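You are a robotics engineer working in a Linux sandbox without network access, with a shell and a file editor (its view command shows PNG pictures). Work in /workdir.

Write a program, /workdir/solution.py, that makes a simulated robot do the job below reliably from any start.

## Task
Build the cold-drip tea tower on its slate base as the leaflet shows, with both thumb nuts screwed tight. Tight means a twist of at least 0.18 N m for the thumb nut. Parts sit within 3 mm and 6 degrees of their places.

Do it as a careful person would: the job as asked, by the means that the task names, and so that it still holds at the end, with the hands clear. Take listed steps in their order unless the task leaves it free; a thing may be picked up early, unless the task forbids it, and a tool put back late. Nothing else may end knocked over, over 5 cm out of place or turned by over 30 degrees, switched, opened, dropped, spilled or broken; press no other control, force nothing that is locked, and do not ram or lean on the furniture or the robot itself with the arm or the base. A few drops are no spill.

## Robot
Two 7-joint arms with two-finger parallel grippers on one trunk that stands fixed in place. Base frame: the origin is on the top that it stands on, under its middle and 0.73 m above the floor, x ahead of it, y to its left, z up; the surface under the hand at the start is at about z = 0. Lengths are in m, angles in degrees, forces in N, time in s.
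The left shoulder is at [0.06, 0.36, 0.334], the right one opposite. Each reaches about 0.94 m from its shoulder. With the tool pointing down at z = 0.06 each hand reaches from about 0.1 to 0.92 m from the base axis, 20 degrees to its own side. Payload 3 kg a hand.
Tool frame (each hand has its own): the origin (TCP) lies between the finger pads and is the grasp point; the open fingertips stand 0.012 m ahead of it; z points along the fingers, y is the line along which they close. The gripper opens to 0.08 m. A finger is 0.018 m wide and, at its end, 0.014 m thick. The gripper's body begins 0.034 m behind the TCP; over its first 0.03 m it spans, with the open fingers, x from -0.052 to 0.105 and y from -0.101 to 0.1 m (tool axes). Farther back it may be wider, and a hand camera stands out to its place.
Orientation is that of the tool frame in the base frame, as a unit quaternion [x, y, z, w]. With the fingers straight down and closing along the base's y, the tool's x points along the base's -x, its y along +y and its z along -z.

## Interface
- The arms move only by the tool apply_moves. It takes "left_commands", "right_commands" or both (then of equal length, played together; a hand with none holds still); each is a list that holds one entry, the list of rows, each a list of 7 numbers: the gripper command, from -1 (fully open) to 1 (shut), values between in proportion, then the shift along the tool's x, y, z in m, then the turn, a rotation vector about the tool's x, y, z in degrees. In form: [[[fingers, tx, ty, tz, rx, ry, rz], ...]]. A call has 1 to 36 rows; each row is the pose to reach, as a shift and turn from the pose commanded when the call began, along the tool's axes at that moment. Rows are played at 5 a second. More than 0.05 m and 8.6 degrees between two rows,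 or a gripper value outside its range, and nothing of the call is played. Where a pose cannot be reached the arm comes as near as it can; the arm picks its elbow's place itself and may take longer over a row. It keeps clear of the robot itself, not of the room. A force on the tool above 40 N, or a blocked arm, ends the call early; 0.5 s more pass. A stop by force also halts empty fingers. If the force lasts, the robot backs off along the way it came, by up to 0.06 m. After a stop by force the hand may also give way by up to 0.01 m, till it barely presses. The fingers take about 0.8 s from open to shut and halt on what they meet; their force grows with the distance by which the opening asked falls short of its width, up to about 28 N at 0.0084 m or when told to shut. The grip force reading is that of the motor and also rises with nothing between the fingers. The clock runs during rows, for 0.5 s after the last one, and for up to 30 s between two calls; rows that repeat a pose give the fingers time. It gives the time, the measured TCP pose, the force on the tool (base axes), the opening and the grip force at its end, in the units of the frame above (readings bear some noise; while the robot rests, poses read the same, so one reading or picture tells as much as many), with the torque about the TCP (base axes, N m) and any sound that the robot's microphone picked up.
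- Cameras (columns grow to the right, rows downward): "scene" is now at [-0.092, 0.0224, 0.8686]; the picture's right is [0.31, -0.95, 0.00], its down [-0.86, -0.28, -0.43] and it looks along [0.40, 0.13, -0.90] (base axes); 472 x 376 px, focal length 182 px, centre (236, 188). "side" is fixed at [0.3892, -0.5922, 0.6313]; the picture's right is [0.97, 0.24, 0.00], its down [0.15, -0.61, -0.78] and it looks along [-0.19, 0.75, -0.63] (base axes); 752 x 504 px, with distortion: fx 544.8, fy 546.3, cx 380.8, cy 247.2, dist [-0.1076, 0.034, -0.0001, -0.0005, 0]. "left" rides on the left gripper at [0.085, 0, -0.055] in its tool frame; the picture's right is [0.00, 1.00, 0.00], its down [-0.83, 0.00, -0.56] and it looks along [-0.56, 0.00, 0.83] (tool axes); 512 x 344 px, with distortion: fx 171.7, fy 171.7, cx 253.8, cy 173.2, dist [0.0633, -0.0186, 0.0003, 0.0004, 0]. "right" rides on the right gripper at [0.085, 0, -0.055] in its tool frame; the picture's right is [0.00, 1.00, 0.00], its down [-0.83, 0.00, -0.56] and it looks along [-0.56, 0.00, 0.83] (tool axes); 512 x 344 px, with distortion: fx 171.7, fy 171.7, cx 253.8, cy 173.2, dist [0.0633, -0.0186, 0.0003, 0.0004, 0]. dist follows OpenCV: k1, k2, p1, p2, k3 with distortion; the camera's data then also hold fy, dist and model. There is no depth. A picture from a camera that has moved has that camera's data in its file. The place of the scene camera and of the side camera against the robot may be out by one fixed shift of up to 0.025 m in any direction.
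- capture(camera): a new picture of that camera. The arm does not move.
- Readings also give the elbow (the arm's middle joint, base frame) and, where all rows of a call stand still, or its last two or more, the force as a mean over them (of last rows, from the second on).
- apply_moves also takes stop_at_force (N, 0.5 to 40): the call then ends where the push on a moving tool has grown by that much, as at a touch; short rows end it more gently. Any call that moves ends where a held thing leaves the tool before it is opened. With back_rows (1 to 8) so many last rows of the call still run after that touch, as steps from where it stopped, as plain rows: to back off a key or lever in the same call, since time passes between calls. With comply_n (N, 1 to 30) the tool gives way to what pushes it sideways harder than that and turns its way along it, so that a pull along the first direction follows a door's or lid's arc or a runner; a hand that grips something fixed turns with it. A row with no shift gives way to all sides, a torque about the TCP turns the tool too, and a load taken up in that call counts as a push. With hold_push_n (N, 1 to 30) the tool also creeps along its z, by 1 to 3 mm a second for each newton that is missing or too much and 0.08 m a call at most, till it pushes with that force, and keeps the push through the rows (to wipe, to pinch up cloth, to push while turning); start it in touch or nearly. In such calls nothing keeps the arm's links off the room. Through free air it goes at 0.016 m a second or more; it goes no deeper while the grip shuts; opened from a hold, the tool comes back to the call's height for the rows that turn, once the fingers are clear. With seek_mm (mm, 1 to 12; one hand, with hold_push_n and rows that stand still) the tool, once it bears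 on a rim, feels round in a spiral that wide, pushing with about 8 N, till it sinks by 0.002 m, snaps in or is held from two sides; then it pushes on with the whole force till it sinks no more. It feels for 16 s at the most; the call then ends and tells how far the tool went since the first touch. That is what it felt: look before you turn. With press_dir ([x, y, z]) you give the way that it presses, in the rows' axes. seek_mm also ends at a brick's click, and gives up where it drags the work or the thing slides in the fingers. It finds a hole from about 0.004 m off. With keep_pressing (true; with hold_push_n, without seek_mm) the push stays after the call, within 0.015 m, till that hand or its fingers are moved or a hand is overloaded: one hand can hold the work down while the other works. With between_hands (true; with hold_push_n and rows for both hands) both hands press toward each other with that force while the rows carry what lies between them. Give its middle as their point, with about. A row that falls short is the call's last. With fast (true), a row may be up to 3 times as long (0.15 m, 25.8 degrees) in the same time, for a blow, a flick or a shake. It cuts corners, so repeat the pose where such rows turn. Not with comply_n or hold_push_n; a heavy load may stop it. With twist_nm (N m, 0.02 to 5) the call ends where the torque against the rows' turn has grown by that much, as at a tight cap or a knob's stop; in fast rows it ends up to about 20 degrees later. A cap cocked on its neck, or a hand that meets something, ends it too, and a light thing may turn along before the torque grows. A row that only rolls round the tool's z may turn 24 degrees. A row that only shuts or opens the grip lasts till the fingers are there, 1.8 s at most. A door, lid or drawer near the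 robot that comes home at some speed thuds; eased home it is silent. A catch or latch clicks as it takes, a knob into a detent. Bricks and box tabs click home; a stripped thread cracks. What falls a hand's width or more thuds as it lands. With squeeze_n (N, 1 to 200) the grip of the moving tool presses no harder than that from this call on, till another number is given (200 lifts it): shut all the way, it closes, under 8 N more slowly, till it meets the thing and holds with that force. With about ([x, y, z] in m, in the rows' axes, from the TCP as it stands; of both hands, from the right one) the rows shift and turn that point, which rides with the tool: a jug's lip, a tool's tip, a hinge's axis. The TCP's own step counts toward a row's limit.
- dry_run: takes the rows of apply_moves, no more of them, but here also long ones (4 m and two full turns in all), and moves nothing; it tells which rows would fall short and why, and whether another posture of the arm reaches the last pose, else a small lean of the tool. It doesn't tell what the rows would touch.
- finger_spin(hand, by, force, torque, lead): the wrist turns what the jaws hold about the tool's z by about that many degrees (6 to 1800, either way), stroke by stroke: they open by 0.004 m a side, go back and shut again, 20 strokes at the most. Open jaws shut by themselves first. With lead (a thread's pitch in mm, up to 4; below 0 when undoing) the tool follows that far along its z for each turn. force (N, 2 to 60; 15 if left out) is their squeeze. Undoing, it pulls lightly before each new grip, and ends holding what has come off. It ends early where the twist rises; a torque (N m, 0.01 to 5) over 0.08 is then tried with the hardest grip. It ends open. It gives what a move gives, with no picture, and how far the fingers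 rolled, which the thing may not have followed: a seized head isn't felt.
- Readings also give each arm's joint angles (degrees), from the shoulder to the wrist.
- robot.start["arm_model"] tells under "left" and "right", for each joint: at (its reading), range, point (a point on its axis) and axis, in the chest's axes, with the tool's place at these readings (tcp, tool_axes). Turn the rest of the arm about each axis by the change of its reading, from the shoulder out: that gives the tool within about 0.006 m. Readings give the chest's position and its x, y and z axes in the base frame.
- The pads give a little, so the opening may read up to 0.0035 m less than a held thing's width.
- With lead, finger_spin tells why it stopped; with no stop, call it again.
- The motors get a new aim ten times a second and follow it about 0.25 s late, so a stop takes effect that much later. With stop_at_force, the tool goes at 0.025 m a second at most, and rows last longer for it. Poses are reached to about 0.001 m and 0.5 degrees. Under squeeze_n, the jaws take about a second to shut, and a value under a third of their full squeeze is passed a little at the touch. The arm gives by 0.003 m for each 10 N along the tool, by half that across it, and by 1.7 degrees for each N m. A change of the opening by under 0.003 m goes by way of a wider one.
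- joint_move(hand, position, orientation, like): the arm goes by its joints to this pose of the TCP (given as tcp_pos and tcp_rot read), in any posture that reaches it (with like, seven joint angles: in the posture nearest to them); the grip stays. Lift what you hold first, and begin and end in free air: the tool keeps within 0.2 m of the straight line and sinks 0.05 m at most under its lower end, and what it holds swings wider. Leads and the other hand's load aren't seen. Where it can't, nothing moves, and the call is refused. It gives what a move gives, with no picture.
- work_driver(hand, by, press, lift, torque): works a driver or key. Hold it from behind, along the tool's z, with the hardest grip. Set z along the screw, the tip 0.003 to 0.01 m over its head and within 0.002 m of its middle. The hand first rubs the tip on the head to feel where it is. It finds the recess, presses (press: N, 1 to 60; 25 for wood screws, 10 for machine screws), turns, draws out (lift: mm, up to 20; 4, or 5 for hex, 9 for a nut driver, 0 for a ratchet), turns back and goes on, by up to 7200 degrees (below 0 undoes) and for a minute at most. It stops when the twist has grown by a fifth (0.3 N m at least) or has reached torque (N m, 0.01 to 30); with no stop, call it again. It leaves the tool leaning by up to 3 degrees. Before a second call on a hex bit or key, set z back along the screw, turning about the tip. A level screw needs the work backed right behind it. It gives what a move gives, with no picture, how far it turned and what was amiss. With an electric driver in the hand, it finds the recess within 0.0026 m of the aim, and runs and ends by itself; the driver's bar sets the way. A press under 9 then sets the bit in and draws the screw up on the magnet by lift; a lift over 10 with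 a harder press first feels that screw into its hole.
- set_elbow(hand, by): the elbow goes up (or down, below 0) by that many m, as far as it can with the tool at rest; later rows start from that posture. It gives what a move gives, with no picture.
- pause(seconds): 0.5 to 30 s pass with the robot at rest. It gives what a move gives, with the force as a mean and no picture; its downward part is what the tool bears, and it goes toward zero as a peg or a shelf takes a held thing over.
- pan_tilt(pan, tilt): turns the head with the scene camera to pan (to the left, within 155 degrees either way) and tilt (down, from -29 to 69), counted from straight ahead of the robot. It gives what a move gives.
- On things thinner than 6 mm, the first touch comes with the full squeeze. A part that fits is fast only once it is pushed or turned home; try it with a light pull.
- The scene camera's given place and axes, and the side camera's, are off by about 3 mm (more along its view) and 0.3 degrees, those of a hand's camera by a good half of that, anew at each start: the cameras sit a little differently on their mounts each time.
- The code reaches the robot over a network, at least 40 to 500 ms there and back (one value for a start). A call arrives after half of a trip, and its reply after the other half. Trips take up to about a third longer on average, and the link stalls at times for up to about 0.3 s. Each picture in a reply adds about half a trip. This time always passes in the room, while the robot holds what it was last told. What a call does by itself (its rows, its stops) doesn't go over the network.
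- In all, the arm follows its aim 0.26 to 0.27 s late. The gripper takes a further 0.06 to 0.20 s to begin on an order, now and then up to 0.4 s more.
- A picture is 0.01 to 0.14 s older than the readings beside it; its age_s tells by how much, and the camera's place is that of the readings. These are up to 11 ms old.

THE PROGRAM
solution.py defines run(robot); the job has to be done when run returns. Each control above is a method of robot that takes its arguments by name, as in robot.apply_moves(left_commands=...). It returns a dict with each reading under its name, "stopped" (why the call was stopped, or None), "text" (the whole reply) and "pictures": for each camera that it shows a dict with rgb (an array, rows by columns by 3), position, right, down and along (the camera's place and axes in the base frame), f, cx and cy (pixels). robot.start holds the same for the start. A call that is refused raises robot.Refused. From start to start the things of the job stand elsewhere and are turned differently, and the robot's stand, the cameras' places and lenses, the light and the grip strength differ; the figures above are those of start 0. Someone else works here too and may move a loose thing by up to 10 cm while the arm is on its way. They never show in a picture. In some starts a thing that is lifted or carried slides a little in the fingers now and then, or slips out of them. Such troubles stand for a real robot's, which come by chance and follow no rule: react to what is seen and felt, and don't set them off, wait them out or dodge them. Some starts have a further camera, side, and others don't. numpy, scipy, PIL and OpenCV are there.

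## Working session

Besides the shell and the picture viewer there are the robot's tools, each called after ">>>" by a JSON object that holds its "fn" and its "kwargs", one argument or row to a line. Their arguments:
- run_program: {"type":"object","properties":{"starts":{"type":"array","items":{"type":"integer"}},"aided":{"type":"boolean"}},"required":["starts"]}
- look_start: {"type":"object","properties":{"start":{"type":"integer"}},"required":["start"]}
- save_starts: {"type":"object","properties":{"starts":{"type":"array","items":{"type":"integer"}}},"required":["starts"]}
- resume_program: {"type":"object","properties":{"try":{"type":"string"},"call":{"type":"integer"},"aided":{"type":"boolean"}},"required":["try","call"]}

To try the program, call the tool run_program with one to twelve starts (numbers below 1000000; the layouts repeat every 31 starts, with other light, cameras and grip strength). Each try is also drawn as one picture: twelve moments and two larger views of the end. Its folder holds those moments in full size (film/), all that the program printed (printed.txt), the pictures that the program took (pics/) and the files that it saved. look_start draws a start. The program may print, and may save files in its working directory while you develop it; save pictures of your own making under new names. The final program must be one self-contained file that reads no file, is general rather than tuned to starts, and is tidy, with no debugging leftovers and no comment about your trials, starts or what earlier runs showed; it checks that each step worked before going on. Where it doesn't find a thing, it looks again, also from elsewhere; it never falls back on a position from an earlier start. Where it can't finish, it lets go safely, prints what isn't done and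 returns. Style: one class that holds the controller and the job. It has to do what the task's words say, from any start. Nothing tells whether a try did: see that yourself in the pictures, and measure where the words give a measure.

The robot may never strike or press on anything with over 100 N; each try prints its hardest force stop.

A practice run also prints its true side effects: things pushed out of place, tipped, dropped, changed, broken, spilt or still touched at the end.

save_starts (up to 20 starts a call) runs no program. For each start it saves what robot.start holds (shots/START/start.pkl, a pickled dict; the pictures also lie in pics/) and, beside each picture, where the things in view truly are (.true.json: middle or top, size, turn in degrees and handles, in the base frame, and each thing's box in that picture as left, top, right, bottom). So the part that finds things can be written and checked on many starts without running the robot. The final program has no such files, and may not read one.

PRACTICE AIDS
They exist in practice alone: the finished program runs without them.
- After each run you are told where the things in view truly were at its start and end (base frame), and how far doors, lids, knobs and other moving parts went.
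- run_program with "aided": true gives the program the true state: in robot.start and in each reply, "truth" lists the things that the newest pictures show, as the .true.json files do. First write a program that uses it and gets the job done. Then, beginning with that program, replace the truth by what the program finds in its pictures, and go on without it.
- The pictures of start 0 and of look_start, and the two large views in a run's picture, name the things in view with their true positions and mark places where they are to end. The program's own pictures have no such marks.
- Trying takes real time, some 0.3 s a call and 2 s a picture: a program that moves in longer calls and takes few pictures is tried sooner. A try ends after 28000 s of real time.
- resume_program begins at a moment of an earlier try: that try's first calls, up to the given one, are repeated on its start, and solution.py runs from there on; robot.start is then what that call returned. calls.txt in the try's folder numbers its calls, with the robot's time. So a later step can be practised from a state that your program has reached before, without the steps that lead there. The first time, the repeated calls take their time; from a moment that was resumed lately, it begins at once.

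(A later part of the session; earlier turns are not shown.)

```bash
cd /workdir && wc -l src/* && cat src/a_head.py src/b_shapes.py src/c_init.py
```

```text
   44 src/a_head.py
   84 src/b_shapes.py
   19 src/c_init.py
  261 src/d_motion.py
  235 src/e_vision.py
  331 src/f_world.py
  355 src/g_job.py
  189 src/h_main.py
    4 src/z_run.py.txt
 1522 total
"""Builds the cold-drip tea tower with two arms and their hand cameras."""
import cv2
import numpy as np
from scipy.spatial.transform import Rotation

HANDS = ("left", "right")
SIDE = {"left": 1.0, "right": -1.0}
SHOULDER = {hand: np.array([0.06, 0.36 * SIDE[hand], 0.334]) for hand in HANDS}
LINKS = np.array([(0, 0, 0), (0, 0, 0), (0, 0, .316), (.0825, 0, 0), (-.0825, 0, .384), (0, 0, 0), (-.088, 0, .207)])
UP = np.array([0.0, 0.0, 1.0])
ALL_ROUND = np.arange(0.0, 360, 10)

# Balls that cover an arm: link, centre in the link's frame, radius.  Link 6 is the tool.
ARM_BALLS = (
    [(0, 0, y, 0, .066) for y in (-.065, .065)]
    + [(2, 0, 0, z, .066) for z in (-.2, -.1)]
    + [(3, 0, y, 0, .068) for y in (-.05, .05)]
    + [(4, 0, 0, z, .07) for z in (-.3, -.22)]
    + [(4, 0, y, z, r) for y, z, r in ((.04, -.14, .06), (.07, -.07, .055), (.075, 0, .062), (0, 0, .062))]
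    + [(5, -.088, 0, z, .058) for z in (-.01, .035)]
    + [(6, 0, 0, -.14, .05), (6, 0, .07, -.138, .034), (6, 0, -.07, -.138, .034)]
    + [(6, 0, y, -.098, .032) for y in np.linspace(-.075, .075, 7)]
    + [(6, 0, y, -.07, .025) for y in np.linspace(-.08, .08, 7)]
    + [(6, x, y, -.044, .01) for x in (-.011, .011) for y in np.linspace(-.092, .092, 14)]
    + [(6, -.037, y, z, .018) for y in (-.018, .018) for z in (-.072, -.095)]
    + [(6, .094, 0, -.068, .025), (6, .065, 0, -.085, .012), (6, .045, 0, -.096, .012)]
)
# Balls of one finger: distance from its pad, place along the tool's z, radius.
FINGER_BALLS = ((.007, .004, .008), (.009, -.006, .009), (.014, -.017, .011), (.015, -.027, .012))
# Convex pieces of one finger as its camera sees them; a corner is (half width, distance from the pad, tool z).
HAND_HULLS = (((.0095, 0, .0125), (.0095, .0145, .0125), (.0095, 0, -.007), (.0095, .0145, -.007)),
              ((.0095, .008, -.005), (.0095, .0145, -.005), (.011, .016, -.028), (.011, .027, -.026)),
              ((.011, .002, -.03), (.011, .027, -.026), (.011, 0, -.038), (.011, .027, -.038)))
PALM_EDGE = np.array([0.018, 0, -0.0365])
MOUNT_SLACK = np.array([.002, .002, .002, .003, .003, .003])
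CAMERA = np.array([[0.085, 0, -0.055], [-0.56, 0, 0.83]])
# How far a fit may move a thing that stands on the table, and a little more for what the arm's readings miss.
FLAT = np.array([.002, .002, 0, 0, 0, .02])
STEADY = np.array([0, 0, .001, .002, .002, 0])
# Where a part feels for its seat, in turn: mm along the tool's x (what its camera judges worst) and y, and a yaw in degrees.
NUDGES = np.array([(0, 0, 0), (1.1, 0, 0), (-1.1, 0, 0), (0, .5, .5), (0, -.5, -.5), (.5, -1.1, .5), (-.5, 1.1, -.5),
                   (2.2, .5, 0), (-2.2, -.5, 0), (-1, -1.2, .5), (1, 1.2, -.5), (2.2, -.9, -.5), (-2.2, .9, .5),
                   (3.3, 0, 0), (-3.3, 0, 0), (0, 2.2, 1), (0, -2.2, -1), (1.6, 2.2, 0), (-1.6, -2.2, 0),
                   (1.6, -2.2, 0), (-1.6, 2.2, 0)]) * (0.001, 0.001, 1)

# Each part in mm: radius, height, lowest place of the fingertips on it, width between the pads.
PARTS = {
    "yoke": (39, 14, 2.5, 13.5), "drip valve": (27, 40, 20, 53.5), "pillar": (13.5, 90, 78, 26),
    "leaf chamber": (29.5, 68, 44, 49), "carafe": (36, 80, 64, 47), "water globe": (36, 74, 63, 51),
    "lid": (28, 27, 13.5, 16.5), "filter": (21, 78, 66, 12.5), "thumb nut": (13.5, 21, 4.5, 26),
}
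PARTS = {kind: np.array(sizes) / 1000 for kind, sizes in PARTS.items()}
# The leaflet's steps: the part, its place along the base, and the height of its foot as it enters and at rest.
STEPS = (
    ("carafe", 0, .024, .020), ("pillar", -.07, .139, .020), ("pillar", .07, .139, .020), ("yoke", 0, .139, .110),
    ("thumb nut", -.07, .139, .131), ("thumb nut", .07, .139, .131), ("leaf chamber", 0, .124, .104),
    ("filter", 0, .172, .109), ("drip valve", 0, .172, .164), ("water globe", 0, .204, .194), ("lid", 0, .268, .261),
)
TABLE = (-0.05, 0.68, -0.47, 0.66)
# Where each camera stands to see the whole table: x, y, yaw.
SURVEY = {"left": ((.47, .42, 0), (.25, .45, 0), (.2, .1, -45), (.45, .12, -20)), "right": ((.45, -.2, 0), (.2, -.15, 45))}
LEANS = (0, 15, -15, 25, -25, 35, -35, 45, 55, 60)
LIFT = 0.1
# The nuts: the height of a tight one's foot, the height of the grip on it, and its thread's lead in mm.
NUT_TIGHT, NUT_GRIP, LEAD = 0.124, 0.144, 1.25

# What the cameras see of each thing: a colour and its drums, in mm.  A drum is (x, half length, half width, radius,
# foot, top); a negative radius makes it a hole.
SHAPES = {
    "base": {"grey": [(0, 99.7, 59.8, 0, 0, 20)],
             "brass": [(0, 0, 0, 36.4, 22, 23), (0, 0, 0, -33.6, 22, 23), (-70, 0, 0, 3.7, 20, 138), (70, 0, 0, 3.7, 20, 138)]},
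    "carafe": {"dark": [(0, 0, 0, 23.7, 67.8, 80)]},
    "pillar": {"wood": [(0, 0, 0, 13.3, 1.5, 8.3), (0, 0, 0, 9.6, 8.3, 82.8), (0, 0, 0, 13.3, 82.8, 89.5)]},
    "yoke": {"wood": [(0, 0, 0, 39, 0, 14), (0, 70, 0, 17, 0, 14), (0, 0, 0, -26, 0, 14)]},
    "thumb nut": {"brass": [(0, 0, 0, 9.7, 0, 5.6), (0, 0, 0, 13.4, 5.6, 18.8), (0, 0, 0, 11.6, 18.8, 20.2),
                            (0, 0, 0, 9.5, 20.2, 21.6)]},
    "leaf chamber": {"dark": [(0, 0, 0, 24.9, 65, 68)], "cork": [(0, 0, 0, 29, 20.2, 32.5)]},
    "filter": {"white": [(0, 0, 0, 20.6, 4.3, 7.8)]},
    "drip valve": {"solid": [(0, 0, 0, 20.5, 0, 9.2), (0, 0, 0, 26.9, 9.2, 40.6)]},
    "water globe": {"dark": [(0, 0, 0, 25.7, 64.2, 73.7)]},
    "lid": {"wood": [(0, 0, 0, 22, 0, 8.6), (0, 0, 0, 27.9, 8.6, 12), (0, 0, 0, 8.5, 12, 27)]},
}
# How each thing is told from the rest: the step of the search in mm, the yaws to try, and level loops of
# (colour, share of the loop that shows it, or below 0 that must not, x, half length, half width, radius, height).
SIGNS = {
    "base": (12, range(0, 180, 12), [("grey", .8, 0, 90, 50, 0, 20), ("grey", -.6, 0, 100, 60, 12, 12)]),
    "leaflet": (10, range(-12, 13, 3), [("pale", .9, -88, 0, 205, 0, 14), ("pale", -.8, -106, 0, 205, 0, 0),
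                                        ("pale", .9, -50, 0, 205, 0, 80)]),
    "carafe": (4, [0], [("dark", .8, 0, 0, 0, 22.5, 76), ("dark", -.9, 0, 0, 0, 11, 76), ("green", .3, 0, 0, 0, 23, 71),
                        ("blue", -.4, 0, 0, 0, 23, 71), ("wood", -.5, 0, 0, 0, 22.5, 76)]),
    "pillar": (5, [0], [("wood", .9, 0, 0, 0, 9, 88), ("wood", .9, 0, 0, 0, 4, 60), ("wood", .9, 0, 0, 0, 4, 30),
                        ("wood", .9, 0, 0, 0, 8, 5), ("wood", -.9, 0, 0, 0, 21, 88), ("wood", -.9, 0, 0, 0, 26, 5)]),
    "yoke": (7, range(0, 180, 12), [("wood", .9, 0, 0, 0, 32.5, 12), ("wood", -.8, 0, 0, 0, 10, 7),
                                    ("wood", .9, -62, 16, 0, 8, 12), ("wood", .9, 62, 16, 0, 8, 12),
                                    ("wood", -.6, 0, 50, 0, 52, 7)]),
    "thumb nut": (5, [0], [("brass", .9, 0, 0, 0, 3, 15), ("brass", .9, 0, 0, 0, 9.5, 15), ("brass", -.3, 0, 0, 0, 24, 12),
                           ("table", .7, 0, 0, 0, 24, 12)]),
    "leaf chamber": (4, [0], [("dark", .7, 0, 0, 0, 23.5, 66), ("cork", .5, 0, 0, 0, 27.5, 27), ("cork", -.8, 0, 0, 0, 39, 27),
                              ("wood", -.4, 0, 0, 0, 23.5, 66), ("grey", -.6, 0, 0, 0, 20, 40), ("wood", -.4, 0, 0, 0, 10, 27)]),
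    "filter": (6, [0], [("white", .8, 0, 0, 0, 15, 5), ("white", -.6, 0, 0, 0, 29, 3)]),
    "drip valve": (6, [0], [("grey", .8, 0, 0, 0, 21, 40), ("grey", .8, 0, 0, 0, 9, 40), ("grey", -.6, 0, 0, 0, 36, 38),
                            ("solid", .9, 0, 0, 0, 21, 14)]),
    "water globe": (4, [0], [("dark", .7, 0, 0, 0, 24.5, 71), ("dark", -.9, 0, 0, 0, 12, 71), ("blue", .25, 0, 0, 0, 25, 68),
                             ("green", -.6, 0, 0, 0, 25, 68), ("wood", -.5, 0, 0, 0, 24.5, 71)]),
    "lid": (6, [0], [("wood", .9, 0, 0, 0, 22, 11), ("wood", .9, 0, 0, 0, 9, 11), ("wood", -.6, 0, 0, 0, 38, 9)]),
}

# The tilts at which a fallen part comes to rest; for each, in mm, the height of its middle and the grip's place on its axis.
RESTS = {
    "carafe": {90: (36, 79)}, "pillar": {90: (13.5, 88)}, "thumb nut": {90: (13.5, 17), 180: (10.5, 12)},
    "filter": {101: (14, 74)}, "water globe": {58: (36, 78)},
}
# How fallen parts look, by kind and tilt.  A last number tilts a loop.
SHAPES.update({
    ("carafe", 90): {"green": [(0, 0, 0, 24, 68, 77.5)]},
    ("filter", 101): {"pale": [(0, 0, 0, 20.6, 1, 7), (0, 0, 0, 2.3, 7, 67), (0, 0, 0, 6.2, 67, 78)]},
})
SIGNS.update({
    ("carafe", 90): (5, range(0, 360, 15), [("green", .6, 33, 0, 0, 23.5, 36, 90), ("green", -.6, 12, 0, 20, 1, 36),
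                                            ("dark", .4, -38, 0, 0, 29, 36, 90)]),
    ("pillar", 90): (7, range(0, 180, 12), [("wood", .9, 0, 36, 0, 4, 13), ("wood", -.5, 0, 40, 0, 22, 10),
                                            ("table", .7, 0, 40, 0, 22, 10)]),
    ("filter", 101): (5, range(0, 360, 10), [("pale", .8, -33, 0, 0, 13, 20, 101), ("pale", .7, 32, 0, 0, 3, 8),
                                             ("pale", .5, 0, 22, 0, 1, 14), ("table", .8, 10, 18, 0, 15, 10),
                                             ("pale", -.4, -33, 0, 0, 32, 20)]),
    ("water globe", 58): (5, range(0, 360, 15), [("blue", .6, 26, 0, 0, 25.5, 52, 58), ("blue", -.6, -5, 0, 0, 12, 33),
                                                 ("table", .6, 0, 0, 0, 55, 30)]),
})


class TeaTower:
    def __init__(self, robot):
        self.robot = robot
        self.state = dict(robot.start)
        self.limits = np.radians(robot.start["arm_model"]["left"]["range"])
        self.order = {hand: self.pose(hand) for hand in HANDS}
        self.opening = {hand: 0.08 for hand in HANDS}
        self.load = {hand: None for hand in HANDS}
        self.mount = {hand: np.zeros(6) for hand in HANDS}
        self.leaflet = None
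        self.base = None
        self.loose = []
        self.built = []
        self.held = None
        self.barred = []
        self.decoys = []
        self.upset = set()
```

```bash
cd /workdir && cat src/d_motion.py
```

```text
    # ------------------------------------------------------------------ kinematics

    @staticmethod
    def turn(axis, angle):
        """Rotation matrices about y or z, for any array of angles in radians."""
        c, s = np.cos(angle), np.sin(angle)
        o, l = np.zeros_like(c), np.ones_like(c)
        rows = (c, -s, o, s, c, o, o, o, l) if axis == "z" else (c, o, s, o, l, o, -s, o, c)
        return np.stack(rows, -1).reshape(np.shape(angle) + (3, 3))

    def attitude(self, yaw, lean=0.0):
        """The tool pointing down, turned by yaw; a positive lean raises its camera."""
        yaw, lean = np.broadcast_arrays(np.radians(yaw), np.radians(lean))
        return self.turn("z", yaw) @ self.turn("y", np.pi + lean)

    @staticmethod
    def yaw_and_lean(rot):
        return np.degrees(np.arctan2(-rot[0, 1], rot[1, 1])), np.degrees(np.arctan2(rot[2, 0], -rot[2, 2]))

    @staticmethod
    def bearing(hand, point):
        offset = np.asarray(point)[..., :2] - SHOULDER[hand][:2]
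        return np.degrees(np.arctan2(offset[..., 1], offset[..., 0]))

    def twist(self, hand, point, yaw):
        """The yaw counted from the arm's own direction, within the range of the last joint."""
        middle = -45 * SIDE[hand]
        return (yaw - self.bearing(hand, point) - middle + 180) % 360 - 180 + middle

    def frames(self, hand, joints):
        """Origins (n, 7, 3) and axes (n, 7, 3, 3) of the links for n postures."""
        origin = np.tile(SHOULDER[hand], (len(joints), 1))
        axes = np.tile(np.eye(3), (len(joints), 1, 1))
        origins, rotations = [], []
        for i, link in enumerate(LINKS):
            origin = origin + axes @ link
            axes = axes @ (self.turn("y", joints[:, i]) if i % 2 else self.turn("z", -SIDE[hand] * joints[:, i]))
            origins.append(origin)
            rotations.append(axes)
        return np.stack(origins, 1), np.stack(rotations, 1)

    def solve(self, hand, joints, points, rots, rounds):
        """The postures nearest to the given ones that reach the poses, and their room to the joint limits."""
        low, high = self.limits.T
        for _ in range(rounds + 1):
            origins, axes = self.frames(hand, joints)
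            spin = -SIDE[hand] * axes[:, :, :, 2]
            spin[:, 1::2] = axes[:, 1::2, :, 1]
            jacobian = np.concatenate([np.cross(spin, origins[:, 6:] - origins), 0.3 * spin], 2)
            error = np.hstack([points - origins[:, 6],
                               0.3 * Rotation.from_matrix(rots @ axes[:, 6].transpose(0, 2, 1)).as_rotvec()])
            for _ in range(2):
                square = jacobian.transpose(0, 2, 1) @ jacobian + 1e-5 * np.eye(6)
                step = (jacobian @ np.linalg.solve(square, error[..., None]))[..., 0]
                held = ((joints <= low) & (step < 0)) | ((joints >= high) & (step > 0))
                if not held.any():
                    break
                jacobian[held] = 0
            joints = np.clip(joints + step / np.maximum(1, np.abs(step).max(1, keepdims=True) / 0.4), low, high)
        room = np.degrees(np.minimum(joints - low, high - joints))
        room[:, 3] = np.minimum(room[:, 3], np.degrees(joints[:, 3]) - 40)
        return joints, np.where(np.linalg.norm(error, axis=1) < 0.002, room.min(1), -90.0)

    def posture(self, hand, points, yaws, leans):
        """Elbow-up postures for the poses, and their room to the joint limits in degrees."""
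        seed = np.tile([0.0, 10, 0, 130, 0, 40, 0], (len(points), 1))
        seed[:, 0] = -SIDE[hand] * self.bearing(hand, points)
        seed[:, 6] = SIDE[hand] * self.twist(hand, points, yaws)
        rots = self.attitude(yaws, leans)
        joints, room = self.solve(hand, np.radians(seed), points, rots, 14)
        for who, point, rot in self.barred:
            room[(who == hand) & (np.linalg.norm((points - point)[:, :2], axis=1) < 0.03) & ((rots * rot).sum((1, 2)) > 2.9)] = -90
        return joints, room

    # ------------------------------------------------------------------ clearance

    def balls(self, hand, joints, opening, load=None):
        """Centres (n, m, 3) and radii (m) of the balls that cover the arm and its load."""
        rows = ARM_BALLS + [(6, 0, s * (opening / 2 + y), z, r) for s in (-1, 1) for y, z, r in FINGER_BALLS]
        rows = np.array(rows + [(6, *ball) for ball in (load or [])])
        origins, axes = self.frames(hand, joints)
        link = rows[:, 0].astype(int)
        return origins[:, link] + np.einsum("nmij,mj->nmi", axes[:, link], rows[:, 1:4]), rows[:, 4]

    @staticmethod
    def distance(points, solids):
        """Distance from points to the nearest upright solid (x, y, yaw, half x, half y, rounding, foot, top)."""
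        nearest = np.full(points.shape[:-1], np.inf)
        for x, y, yaw, half_x, half_y, rounding, foot, top in solids:
            dx, dy = points[..., 0] - x, points[..., 1] - y
            if half_x or half_y:
                c, s = np.cos(np.radians(yaw)), np.sin(np.radians(yaw))
                dx, dy = np.abs(c * dx + s * dy) - half_x, np.abs(c * dy - s * dx) - half_y
                across = np.hypot(np.maximum(dx, 0), np.maximum(dy, 0)) + np.minimum(np.maximum(dx, dy), 0) - rounding
            else:
                across = np.hypot(dx, dy) - rounding
            along = np.maximum(foot - points[..., 2], points[..., 2] - top)
            outside = np.hypot(np.maximum(across, 0), np.maximum(along, 0))
            nearest = np.minimum(nearest, outside + np.minimum(np.maximum(across, along), 0))
        return nearest

    @staticmethod
    def stand():
        """The mast and the arms' feet, with the room that the robot keeps round them."""
        solids = [(0, 0, 0, 0, 0, .055, 0, .09), (-.02, 0, 0, .09, .03, 0, .08, .11)]
        solids += [(-0.15 * (z + .075), 0, 0, 0, 0, .025 if z < .34 else .008, z, z + .05) for z in np.arange(.1, .8, .05)]
        for x, y, _ in SHOULDER.values():
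            solids += [(x, y, 0, 0, 0, .064, 0, .3), (x - .085, y, 0, .07, .095, 0, 0, .03), (x - .07, y, 0, .07, .07, 0, 0, .13),
                       (x, y, 0, 0, 0, .096, .03, .14), (x, y, 0, 0, 0, .072, 0, .06)]
        return solids

    def robot_solids(self, hand, other_joints=None):
        """The stand and the other arm."""
        other = HANDS[hand == "left"]
        centres, radii = self.balls(other, self.joints(other)[None] if other_joints is None else other_joints, 0.08)
        return self.stand() + [(x, y, 0, 0, 0, r, z - .8 * r, z + .8 * r) for (x, y, z), r in zip(centres[0], radii) if r > .024]

    def clearance(self, hand, joints, solids, opening, load=None):
        """For each posture, the gap between the moving arm and the solids, the table or its own shoulder."""
        centres, radii = self.balls(hand, joints, opening, load)
        gaps = self.distance(centres[:, 4:], solids) - radii[4:]
        table = (centres[..., 2] - radii)[:, :len(ARM_BALLS)].min(1)
        own = np.linalg.norm(centres[:, 8:, None] - centres[:, None, :4], axis=3) - radii[8:, None] - radii[:4]
        return np.minimum(np.minimum(gaps.min(1), table), own.min((1, 2)) + 0.03)

    # ------------------------------------------------------------------ moving

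    def call(self, control, **arguments):
        reply = getattr(self.robot, control)(**arguments)
        self.state.update(reply)
        return reply

    def pose(self, hand):
        return np.array(self.state[hand + "_tcp_pos"]), Rotation.from_quat(self.state[hand + "_tcp_rot"]).as_matrix()

    def joints(self, hand):
        return np.radians(self.state[hand + "_joint angles"])

    def play(self, hand, poses, **options):
        """Moves the tool through the poses, one row each; returns why it was stopped, or None.

        Rows count from the pose last ordered, which the arm meets only to about a millimetre, so that pose is kept.
        """
        grip = float(np.clip(1 - self.opening[hand] / 0.04, -1, 1))
        for first in range(0, len(poses), 36):
            point, rot = self.order[hand]
            part = poses[first:first + 36]
            rows = [[grip, *(rot.T @ (p - point)).tolist(), *Rotation.from_matrix(rot.T @ r).as_rotvec(degrees=True).tolist()]
                    for p, r in part]
            stopped = self.call("apply_moves", **{hand + "_commands": [rows]}, **options)["stopped"]
            miss = self.gap(self.pose(hand), part[-1])
            self.order[hand] = self.pose(hand) if stopped or miss > 0.0025 or "comply_n" in options else part[-1]
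            self.check_grip(hand)
            if stopped or miss > 0.008:
                return stopped or "not there"
        return None

    @staticmethod
    def gap(a, b):
        """How far apart two poses are, with a turn counted as the way of a point 0.1 m off its axis."""
        return max(np.linalg.norm(a[0] - b[0]), 0.1 * Rotation.from_matrix(a[1].T @ b[1]).magnitude())

    def check_grip(self, hand):
        """Notices a part that has left the fingers."""
        if self.held and self.held["hand"] == hand:
            part = self.held["part"]
            if self.state[hand + "_gripper_force"] < 3 or self.state[hand + "_grip_width"] < PARTS[part["kind"]][3] - 0.006:
                self.load[hand] = self.held = None
                self.lose(part, "slipped out of the fingers")

    def line(self, start, end, step):
        """Poses along a straight line, no more than step apart."""
        turn = Rotation.from_matrix(start[1].T @ end[1]).as_rotvec()
        count = int(max(np.linalg.norm(end[0] - start[0]) / step, np.linalg.norm(turn) / 0.1) + 0.999) or 1
        return [(start[0] + (end[0] - start[0]) * t, start[1] @ Rotation.from_rotvec(turn * t).as_matrix())
                for t in np.arange(1, count + 1) / count]

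    def slide(self, hand, point, rot=None, step=0.02, **options):
        end = np.array(point, float), self.order[hand][1] if rot is None else rot
        return self.play(hand, self.line(self.order[hand], end, step), **options)

    def within_reach(self, hand, way):
        """Pushes rows of (radius, bearing, height, twist, lean) out or in till the wrist can follow."""
        way = way.copy()
        twist, lean = np.radians(way[:, 3]), np.radians(way[:, 4])
        out = np.sin(lean) * np.cos(twist)
        flat = np.sqrt(1 - out ** 2)
        rise = way[:, 2] + 0.207 * np.cos(lean) + 0.088 * out * np.cos(lean) / flat - 0.334
        aside = (0.207 + 0.088 * out / flat) * np.sin(lean) * np.sin(twist)
        near, far = (np.sqrt(np.maximum(reach ** 2 - rise ** 2 - aside ** 2, 0.01)) for reach in (0.24, 0.69))
        offset = 0.207 * out - 0.088 * flat
        way[:, 0] = np.clip(way[:, 0], near - offset, far - offset)
        return way

    def polar(self, hand, point, yaw, lean):
        radius = np.linalg.norm(point[:2] - SHOULDER[hand][:2])
        return np.array([radius, self.bearing(hand, point), point[2], self.twist(hand, point, yaw), lean])

    def sweep(self, hand, corners, step):
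        """Poses along arcs round the shoulder through the corners, easing into each."""
        ways = []
        for a, b in zip(corners, corners[1:]):
            change = b - a
            length = np.linalg.norm([change[0], np.radians(change[1]) * max(a[0], b[0]), change[2]])
            angle = np.hypot(change[1] + change[3], change[4])
            if length > 1e-4 or angle > 0.1:
                count = int(1.2 * max(length / step, angle / 7.5)) + 2
                t = np.arange(1, count + 1) / count
                ways.append(a + np.outer(t - 0.19 * np.sin(2 * np.pi * t) / (2 * np.pi), change))
        way = np.vstack(ways) if ways else corners[-1][None]
        way[:-1] = self.within_reach(hand, way[:-1])
        bearing = np.radians(way[:, 1])
        points = np.column_stack([SHOULDER[hand][0] + way[:, 0] * np.cos(bearing),
                                  SHOULDER[hand][1] + way[:, 0] * np.sin(bearing), way[:, 2]])
        return list(zip(points, self.attitude(way[:, 1] + way[:, 3], way[:, 4])))

    def follow(self, hand, joints, poses):
        """The postures that the arm is expected to pass, or None where it could not follow."""
        passed = []
        for point, rot in poses:
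            joints, room = self.solve(hand, joints.reshape(1, 7), point[None], rot[None], 3)
            if room[0] < 0:
                return None
            passed.append(joints[0])
        return np.array(passed)

    def route(self, hand, point, yaw, lean, solids):
        """The lowest way over everything to the pose; failing that, the one with the widest gap."""
        start = self.polar(hand, self.order[hand][0], *self.yaw_and_lean(self.order[hand][1]))
        end = self.polar(hand, point, yaw, lean)
        step = 0.028 if self.load[hand] else 0.04
        best, widest = None, -np.inf
        heights = [z for z in np.arange(0.1, 0.5, 0.04) if z > min(start[2], end[2])]
        for radius, height in [(None, None)] + [(radius, z) for radius in (None, 0.33, 0.5, 0.62) for z in heights]:
            corners = [start, end]
            if height is not None:
                over = np.array(corners)
                over[:, 2] = np.maximum(height, over[:, 2])
                middle = [] if radius is None else [np.array([radius, *corner[1:]]) for corner in over]
                corners = [start, *self.within_reach(hand, np.array([over[0], *middle, over[1]])), end]
            poses = [self.order[hand]]
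            for pose in self.sweep(hand, corners, step):
                poses += self.line(poses[-1], pose, 0.044) if self.apart(poses[-1], pose) else [pose]
            joints = self.follow(hand, self.joints(hand), poses)
            if joints is None:
                continue
            gaps = self.clearance(hand, joints, solids, self.opening[hand], self.load[hand])
            points = np.array([p for p, _ in poses])
            away = np.minimum(np.linalg.norm(points - points[0], axis=1) * 0.3 + gaps[0],
                              np.linalg.norm(points - points[-1], axis=1) * 0.3 + gaps[-1])
            tight = gaps < np.minimum(0.025, away - 0.002)
            if not tight.any():
                return poses[1:]
            if gaps[tight].min() > max(widest, min(0.002, gaps[0] - 0.003)):
                best, widest = poses[1:], gaps[tight].min()
        return best

    @staticmethod
    def apart(a, b):
        return np.linalg.norm(a[0] - b[0]) > 0.045 or Rotation.from_matrix(a[1].T @ b[1]).magnitude() > 0.14
```

```bash
cd /workdir && cat src/g_job.py
```

```text
    # ------------------------------------------------------------------ planning

    @staticmethod
    def fingertip(lean):
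        """How far the fingers reach below the grip."""
        return 0.012 * np.cos(np.radians(lean)) + 0.009 * np.sin(np.radians(abs(lean)))

    def holds(self, kind, lean):
        """The ways to hold an upright part: where the grip is (in the axes of the tool's yaw), and the yaws against it."""
        height = PARTS[kind][2] + self.fingertip(lean)
        if kind != "yoke":
            return [(np.array([0, 0, height]), ALL_ROUND)]
        return [(np.array([0, aside, height]), np.array([skew, skew + 180.0]))
                for skew in (0, 20, -20, 40, -40) for aside in (-0.0325, 0.0325)]

    def turnings(self, kind, tilt, goal):
        """The ways to take a part and to set it down at a tilt, each as (hold, lean) before and after."""
        if not tilt:
            return [((hold, lean), (hold, lean)) for lean in LEANS for hold in self.holds(kind, lean)]
        middle, ways = self.waist(kind, tilt) * UP, []
        along = (RESTS[kind][tilt][1] / 1000 - PARTS[kind][1] / 2) * UP
        for sign, lean in ((sign, lean) for sign in (1, -1) for lean in LEANS if tilt == 180 or abs(sign * tilt - lean) < 105):
            grip = middle + self.turn("y", np.radians(sign * tilt)) @ along
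            grip[2] = max(grip[2], self.fingertip(lean) + 0.002)
            # Both ends of a pillar are alike.
            facing = np.array([0.0, 180] if kind == "pillar" else [90.0 - 90 * sign])
            ideal = lean + sign * (goal - tilt)
            later = np.clip(ideal, *((-25, 55) if kind == "thumb nut" else (-35, 70)))
            if abs(later - ideal) > 11.5:
                continue
            after = self.waist(kind, goal) * UP + self.turn("y", np.radians(later - lean)) @ (grip - middle)
            # A slim part that is only moved may be taken askew.
            for skew in (0, 25, -25, 45, -45) if goal == tilt < 180 and PARTS[kind][3] < 0.03 else (0,):
                hold = self.turn("z", np.radians(-skew)) @ grip, facing + skew if tilt % 180 else ALL_ROUND
                ways.append(((hold, lean), ((after, facing if goal % 180 else ALL_ROUND), later)))
        return ways

    def merits(self, hand, kind, offset, yaws, lean, spot, feet, solids):
        """For each yaw, how well the hand can hold the part at a spot over a span of heights; below 0 if it can't."""
        grips = np.array([*spot[:2], 0]) + self.turn("z", np.radians(yaws)) @ offset
        points = np.vstack([grips + foot * UP for foot in np.linspace(*feet, 4)])
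        joints, room = self.posture(hand, points, np.tile(yaws, 4), np.full(len(points), float(lean)))
        gap = self.clearance(hand, joints, solids, self.gape(kind)).reshape(4, -1).min(0)
        room = room.reshape(4, -1).min(0)
        comfort = np.minimum(gap, 0.04) + 0.0005 * np.minimum(room, 25) - 2e-5 * np.abs(self.twist(hand, grips, yaws))
        return np.minimum(np.minimum(gap / 0.015, (room - 2) / 8), 1 + comfort)

    def stance(self, hand, kind, hold, lean, spot, feet, solids):
        """The merit of the hold's best yaw, and that yaw; one amid other good ones is preferred."""
        merits = self.merits(hand, kind, hold[0], spot[2] + hold[1], lean, spot, feet, solids)
        best = np.argmax(merits + 0.03 * sum(np.roll(np.clip(merits, -1, 1), by) for by in (-2, -1, 1, 2)))
        return merits[best], hold[1][best]

    @staticmethod
    def gape(kind):
        return min(PARTS[kind][3] + 0.02, 0.08)

    def around_seat(self, hand, part, step):
        """The surroundings of a step's seat, without what is stacked under it."""
        seat = self.seat(step[1])[:2]
        return [solid for solid in self.surroundings(hand, part)
                if self.distance(np.array([*seat, solid[7]]), [solid]) > 0.04 * (solid[7] < step[3] + 0.001)]

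    def approach(self, step):
        """The height of a part's foot from which it comes straight down onto its seat."""
        return max(step[2], 0.145) + 0.02

    def plan(self, part, step):
        """Chooses hand and hold, and whether the part goes to its seat or first to a handier spot; None if it can't be had."""
        if part["tilt"]:
            return self.plan_relay(part, HANDS)[1]
        kind, seat, feet = part["kind"], self.seat(step[1]), (step[3], self.approach(step))
        merit, plan, placing = 0.1, None, {hand: -9 for hand in HANDS}
        for lean in (lean for lean in LEANS if abs(lean) <= (25 if kind == "thumb nut" else 35)):
            for hand in HANDS:
                here, there = self.surroundings(hand, part), self.around_seat(hand, part, step)
                for rank, hold in enumerate(self.holds(kind, lean)):
                    pick, pick_yaw = self.stance(hand, kind, hold, lean, part["spot"], (0, LIFT), here)
                    put, put_yaw = self.stance(hand, kind, hold, lean, seat, feet, there)
                    placing[hand] = max(placing[hand], put - 0.01 * abs(lean))
                    worth = min(pick, put) + 0.1 * (pick + put) - 0.006 * abs(lean) - 0.02 * (rank // 2)
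                    if worth > merit:
                        merit, plan = worth, dict(hand=hand, lean=lean, hold=hold, pick_yaw=pick_yaw, put_yaw=put_yaw, relay=None)
            if merit > 0.95:
                return plan
        placer = max(HANDS, key=placing.get)
        if placing[placer] < -0.25:
            raise RuntimeError(f"the seat of the {kind} is out of reach")
        ease, other = self.plan_relay(part, [placer])
        return other if plan is None or 1.2 * min(ease, placing[placer]) - 0.5 > merit else plan

    def takings(self, part, goal, *gone):
        """The ways to take a part towards a tilt with some things gone, best first: (merit, plan, hold and lean after)."""
        kind, ways = part["kind"], []
        for hand in HANDS:
            here = self.surroundings(hand, part, *gone)
            for (hold, lean), after in self.turnings(kind, part["tilt"], goal):
                merit, yaw = self.stance(hand, kind, hold, lean, part["spot"], (0, LIFT), here)
                ways.append((merit, dict(hand=hand, lean=lean, hold=hold, pick_yaw=yaw), after))
        return sorted(ways, key=lambda way: 0.002 * abs(way[1]["lean"]) + 5 * abs(way[1]["hold"][0][1]) - way[0])

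    @staticmethod
    def goals(kind, tilt):
        """The tilts at which a part may be set down, best first: nearer to upright by one turn of the hand, or as it is."""
        return (0,) if not tilt else (min(RESTS[kind]) if tilt == 180 else 0, tilt)

    def plan_relay(self, part, takers, away=None):
        """How well, and how, a part can be moved to a spot on the table from which one of the takers can go on."""
        merit, plan = 0.1, None
        for goal in self.goals(part["kind"], part["tilt"]):
            for pick, way, after in self.takings(part, goal)[:4]:
                if pick > merit + 0.05:
                    ease, relay = self.relay(part, way["hand"], *after, goal, takers, away)
                    if min(pick, ease) > merit:
                        merit, plan = min(pick, ease), dict(way, relay=relay)
            if merit > 0.3:
                break
        return merit, plan

    def make_room(self, part):
        """A neighbour that keeps the hands from a part, and the plan that takes it away."""
        others = sorted((other for other in self.loose if other is not part),
                        key=lambda other: -np.linalg.norm((other["spot"] - part["spot"])[:2]))
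        enough = min(self.takings(part, part["tilt"], *others)[0][0], 0.3)
        blockers = others if enough > 0.15 else []
        for other in list(blockers):
            rest = [blocker for blocker in blockers if blocker is not other]
            if self.takings(part, part["tilt"], *rest)[0][0] >= enough:
                blockers = rest
        for other in reversed(blockers):
            plan = self.plan_relay(other, HANDS, part["spot"])[1]
            if plan:
                return other, plan
        raise RuntimeError(f"the {part['kind']} is out of reach")

    def relay(self, part, hand, hold, lean, tilt, takers, away):
        """How well, and where, a hold can set a part down on a free spot that a taker can reach and that is far from away."""
        kind = part["kind"]
        here = {each: self.surroundings(each, part) for each in HANDS}
        spots = np.stack(np.meshgrid(np.arange(.1, .6, .02), np.arange(-.4, .58, .02), 0.0), -1).reshape(-1, 3)
        space = self.distance(spots + 0.01 * UP, here[hand]) - (0.087 if kind == "yoke" else PARTS[kind][:1 + bool(tilt)].max())
        scores = np.minimum(space, 0.14 if tilt else 0.08) - (space < 0.015)
        scores -= 0.03 * np.linalg.norm(spots[:, :2] - part["spot"][:2], axis=1)
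        strain = {each: np.maximum(np.abs(np.linalg.norm((spots - SHOULDER[each])[:, :2], axis=1) - 0.53) - 0.16, 0) for each in HANDS}
        scores -= 0.5 * strain[hand] + np.min([strain[taker] for taker in takers], axis=0)
        if away is not None:
            scores -= np.linalg.norm((spots - away)[:, :2], axis=1) < 0.24
        yaws = range(0, 360 if tilt % 180 else 180 if kind == "yoke" else 1, 45)
        onward = [take for take, _ in self.turnings(kind, tilt, self.goals(kind, tilt)[0]) if tilt or not take[1]][:4 if tilt else 2]
        best = (0, None)
        for _ in range(16):
            x, y, _ = spots[np.argmax(scores)]
            scores[np.hypot(spots[:, 0] - x, spots[:, 1] - y) < 0.05] = -9
            for spot in (np.array([x, y, yaw]) for yaw in yaws):
                ease, yaw = self.stance(hand, kind, hold, lean, spot, (0, LIFT), here[hand])
                if ease > best[0]:
                    ease = min(ease, max(self.stance(taker, kind, *take, spot, (0, LIFT), here[taker])[0]
                                         for taker in takers for take in onward))
                if ease > best[0]:
                    best = (ease, dict(hand=hand, hold=hold, lean=lean, tilt=tilt, spot=spot, yaw=yaw))
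            if best[0] > (0.6 if part["tilt"] else 1) or scores.max() < -0.5:
                break
        return best

    def tool_at(self, plan, spot, yaw, foot):
        """The tool's pose when the planned hold has the part at a spot."""
        yaw = spot[2] + yaw
        point = np.array([*spot[:2], foot]) + self.turn("z", np.radians(yaw)) @ plan["hold"][0]
        return point, self.attitude(yaw, plan["lean"])

    def go_over(self, plan, spot, yaw, foot):
        self.travel(plan["hand"], self.tool_at(plan, spot, yaw, foot)[0], spot[2] + yaw, plan["lean"])

    # ------------------------------------------------------------------ picking up

    def pick(self, part, plan):
        """Takes the part and lifts it; returns False if it has been moved and needs a new plan."""
        kind, hand, yaw = part["kind"], plan["hand"], plan["pick_yaw"]
        planned = part["spot"].copy()
        self.use(hand)
        self.opening[hand] = self.gape(kind)
        self.go_over(plan, planned, yaw, LIFT)
        for height in (LIFT,) if part["tilt"] else (LIFT, 0.03):
            if not self.find(part, [self.view(hand)]):
                self.decoys.append((kind, part["spot"]))
                self.lose(part, "is not where it was")
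            if np.linalg.norm((part["spot"] - planned) * (1, 1, 0.001)) > 0.01:
                part["unsure"] = bool(part["tilt"])
                self.rise(hand, LIFT - height)
                return False
            self.settle(hand, *self.tool_at(plan, part["spot"], yaw, 0.03))
        point, rot = self.tool_at(plan, part["spot"], yaw, 0)
        if self.sink(hand, point[2], 0.003) and self.pose(hand)[0][2] > point[2] + 0.002:
            self.lose(part, "was in the fingers' way")
        self.settle(hand, point, rot)
        self.grip(hand, 0, squeeze_n=200)
        if abs(self.state[hand + "_grip_width"] - PARTS[kind][3]) > (0.008 if part["tilt"] else 0.004):
            self.lose(part, "did not lie right between the fingers")
        self.note_hold(hand, part, plan)
        self.rise(hand, LIFT)
        return True

    def note_hold(self, hand, part, plan):
        """Notes where the part is between the fingers while it still stands on the table."""
        kind, view = part["kind"], self.view(hand)
        point, rot = view["tool"]
        spot = part["spot"].copy()
        if kind != "yoke":
            spot[:2] -= rot[:2, 1] * ((spot[:2] - point[:2]) @ rot[:2, 1])
            spot[2] = self.yaw_and_lean(rot)[0]
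        place = self.resting(kind, part["tilt"], part["spot"] if part["tilt"] else spot)
        seen, met = self.fit(SHAPES[kind], place, [view], FLAT if kind == "yoke" else FLAT * (1, 0.25, 0, 0, 0, 0))
        if met > 0.4 and not part["tilt"]:
            place = seen if kind == "yoke" else self.joined(place, (self.within(place, seen)[0] * (0.5, 1, 0), np.eye(3)))
        self.held = dict(hand=hand, part=part, plan=plan, place=self.within(view["tool"], place))
        self.held["seen"], self.held["met"] = self.in_fingers(view, self.held["place"])
        radius, height = PARTS[kind][:2]
        if kind == "yoke":
            balls = [((x, 0, 0.007), 0.017) for x in (-.07, -.04, .04, .07)] + [((0, y, 0.007), 0.017) for y in (-.022, .022)]
        else:
            balls = [((x * radius, y * radius, z), 0.3 * radius) for z in np.linspace(0.3 * radius, height - 0.3 * radius, 3)
                     for x, y in ((.7, 0), (-.7, 0), (0, .7), (0, -.7))]
        origin, axes = self.held["place"]
        self.load[hand] = [(*(origin + axes @ centre), size) for centre, size in balls]

    @staticmethod
    def within(frame, place):
        """A place as seen from a frame."""
        return frame[1].T @ (place[0] - frame[0]), frame[1].T @ place[1]

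    @staticmethod
    def joined(frame, place):
        """A place given in a frame, as seen from outside."""
        return frame[0] + frame[1] @ place[0], frame[1] @ place[1]

    def in_fingers(self, view, place):
        """The held part's place in the tool's frame, as the picture shows it, and the share of its outline that is met."""
        kind = self.held["part"]["kind"]
        slack = np.array([.002, .0003, .002, .003, .03, 0]) + (kind == "yoke") * np.array([0, .001, 0, .03, 0, .05])
        place, met = self.fit(SHAPES[kind], self.joined(view["tool"], place), [view], slack,
                              pivot=-place[1].T @ place[0])
        return self.within(view["tool"], place), met

    # ------------------------------------------------------------------ putting down

    def sink(self, hand, height, step, force=3):
        """Goes straight down to a height; returns whether it touched something on the way."""
        return self.slide(hand, [*self.order[hand][0][:2], height], step=step, stop_at_force=force) not in (None, "not there")

    def lower(self, hand, foot, step=0.002, force=3):
        """Lowers the held part till its foot is at a height; returns whether it touched something on the way."""
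        return self.sink(hand, self.pose(hand)[0][2] + foot - self.foot(hand), step, force)

    def push_home(self, hand, entry, home):
        """Lowers the held part as long as it keeps going; returns the height at which its foot came to rest."""
        if entry - home > 0.015:
            if self.lower(hand, entry - 0.008, force=2) and self.foot(hand) < entry + 0.002:
                return self.foot(hand)
            self.lower(hand, home + 0.006, 0.004, force=10)
        last = np.inf
        while self.lower(hand, home - 0.006, force=4):
            foot = self.foot(hand)
            if foot < home + 0.0015 or foot > last - 0.0007:
                return foot
            last = foot
        raise RuntimeError("the part met nothing at its seat")

    def carry(self, hand, spot, foot):
        """Brings the held part's foot right over a spot, with the part upright."""
        self.settle(hand, *self.aim(hand, spot, foot))

    def release(self, hand):
        self.load[hand] = self.held = None
        self.grip(hand, min(self.state[hand + "_grip_width"] + 0.014, 0.08))

    def aim(self, hand, spot, foot):
        """The tool's pose, at about its present yaw, that has the held part upright at a spot."""
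        origin, axes = self.held["place"]
        yaw = self.spot_of((origin, self.order[hand][1] @ axes))[2]
        if self.held["part"]["kind"] == "yoke":
            yaw += (spot[2] - yaw + 90) % 180 - 90
        rot = self.turn("z", np.radians(yaw)) @ axes.T
        return np.array([*spot[:2], foot]) - rot @ origin, rot

    def foot(self, hand):
        return self.joined(self.pose(hand), self.held["place"])[0][2]

    def check_hold(self, view):
        """Follows the part if it has slid or tilted in the fingers."""
        held, kind = self.held, self.held["part"]["kind"]
        before = held["seen"]
        fits = [(*self.in_fingers(view, (before[0] + slid * UP, before[1])), slid) for slid in (0, 0.004, 0.008)]
        seen, met, _ = max(fits, key=lambda fit: fit[1] - 8 * fit[2])
        self.note("hold", met, self.within(before, seen))
        if met < 0.7 * held["met"]:
            return
        if kind not in ("pillar", "yoke"):
            # Their pictures tell nothing sure along the line of sight, so only a slide along the fingers is taken.
            middle = np.mean([drum[4:] for drums in SHAPES[kind].values() for drum in drums]) / 1000
            old, new = (origin + middle * axes[:, 2] - CAMERA[0] for origin, axes in (before, seen))
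            slid = new[2] * old[0] / new[0] - old[2]
            seen = before[0] + slid * (slid > 0.002) * UP, before[1]
            self.note("slid", slid)
        held.update(seen=seen, place=self.joined(held["place"], self.within(before, seen)))

    def set_down(self, relay):
        """Sets the held part down on the table."""
        hand, part = relay["hand"], self.held["part"]
        self.go_over(relay, relay["spot"], relay["yaw"], LIFT)
        height = relay["hold"][0][2]
        if not self.sink(hand, height + 0.02, 0.005):
            self.sink(hand, height - 0.005, 0.002)
        if self.pose(hand)[0][2] > height + 0.015:
            raise RuntimeError(f"the {part['kind']} met something on its way down")
        self.release(hand)
        part.update(spot=relay["spot"], tilt=relay["tilt"], unsure=bool(part["tilt"]))
        self.rise(hand, LIFT)

    def insert(self, plan, step):
        """Lines the held part up with its seat and lowers it home, feeling round for the way in if need be."""
        kind, along, entry, rest = step
        hand = plan["hand"]
        self.go_over(plan, self.seat(along), plan["put_yaw"], self.approach(step))
        self.line_up(hand, along, self.approach(step))
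        centre, deepest, tries = np.zeros(3), entry - 0.003, 0
        while tries < len(NUDGES):
            self.carry(hand, self.seat(along) + centre, entry + 0.008)
            nudge = centre + self.turn("z", np.radians(self.seat(along)[2] + plan["put_yaw"])) @ NUDGES[tries]
            self.line_up(hand, along, entry + 0.007, nudge)
            foot = self.push_home(hand, entry, rest)
            self.note("lowered", foot - rest, nudge * (1000, 1000, 1))
            if foot < rest + 0.0025:
                return
            tries += 1
            if foot < deepest:
                # It went in part of the way, so the seat lies where the part now is.
                self.check_hold(self.view(hand))
                origin, axes = self.joined(self.pose(hand), self.held["place"])
                centre = np.array([*(origin + axes[:, 2] * (entry - foot) / 2 - self.seat(along))[:2], nudge[2]])
                deepest, tries = foot - 0.006, int(kind != "pillar")
            self.rise(hand, entry + 0.008 - self.foot(hand))
            if abs(self.yaw_and_lean(self.order[hand][1])[1] - plan["lean"]) > 10:
                break
        raise RuntimeError(f"the {kind} did not go in")

    def line_up(self, hand, along, foot, nudge=0):
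        """Looks at the base and the held part, and brings the part over its seat."""
        view = self.view(hand)
        self.find_base([view])
        self.check_hold(view)
        self.carry(hand, self.seat(along) + nudge, foot)

    def note(self, *what):
        pass
```

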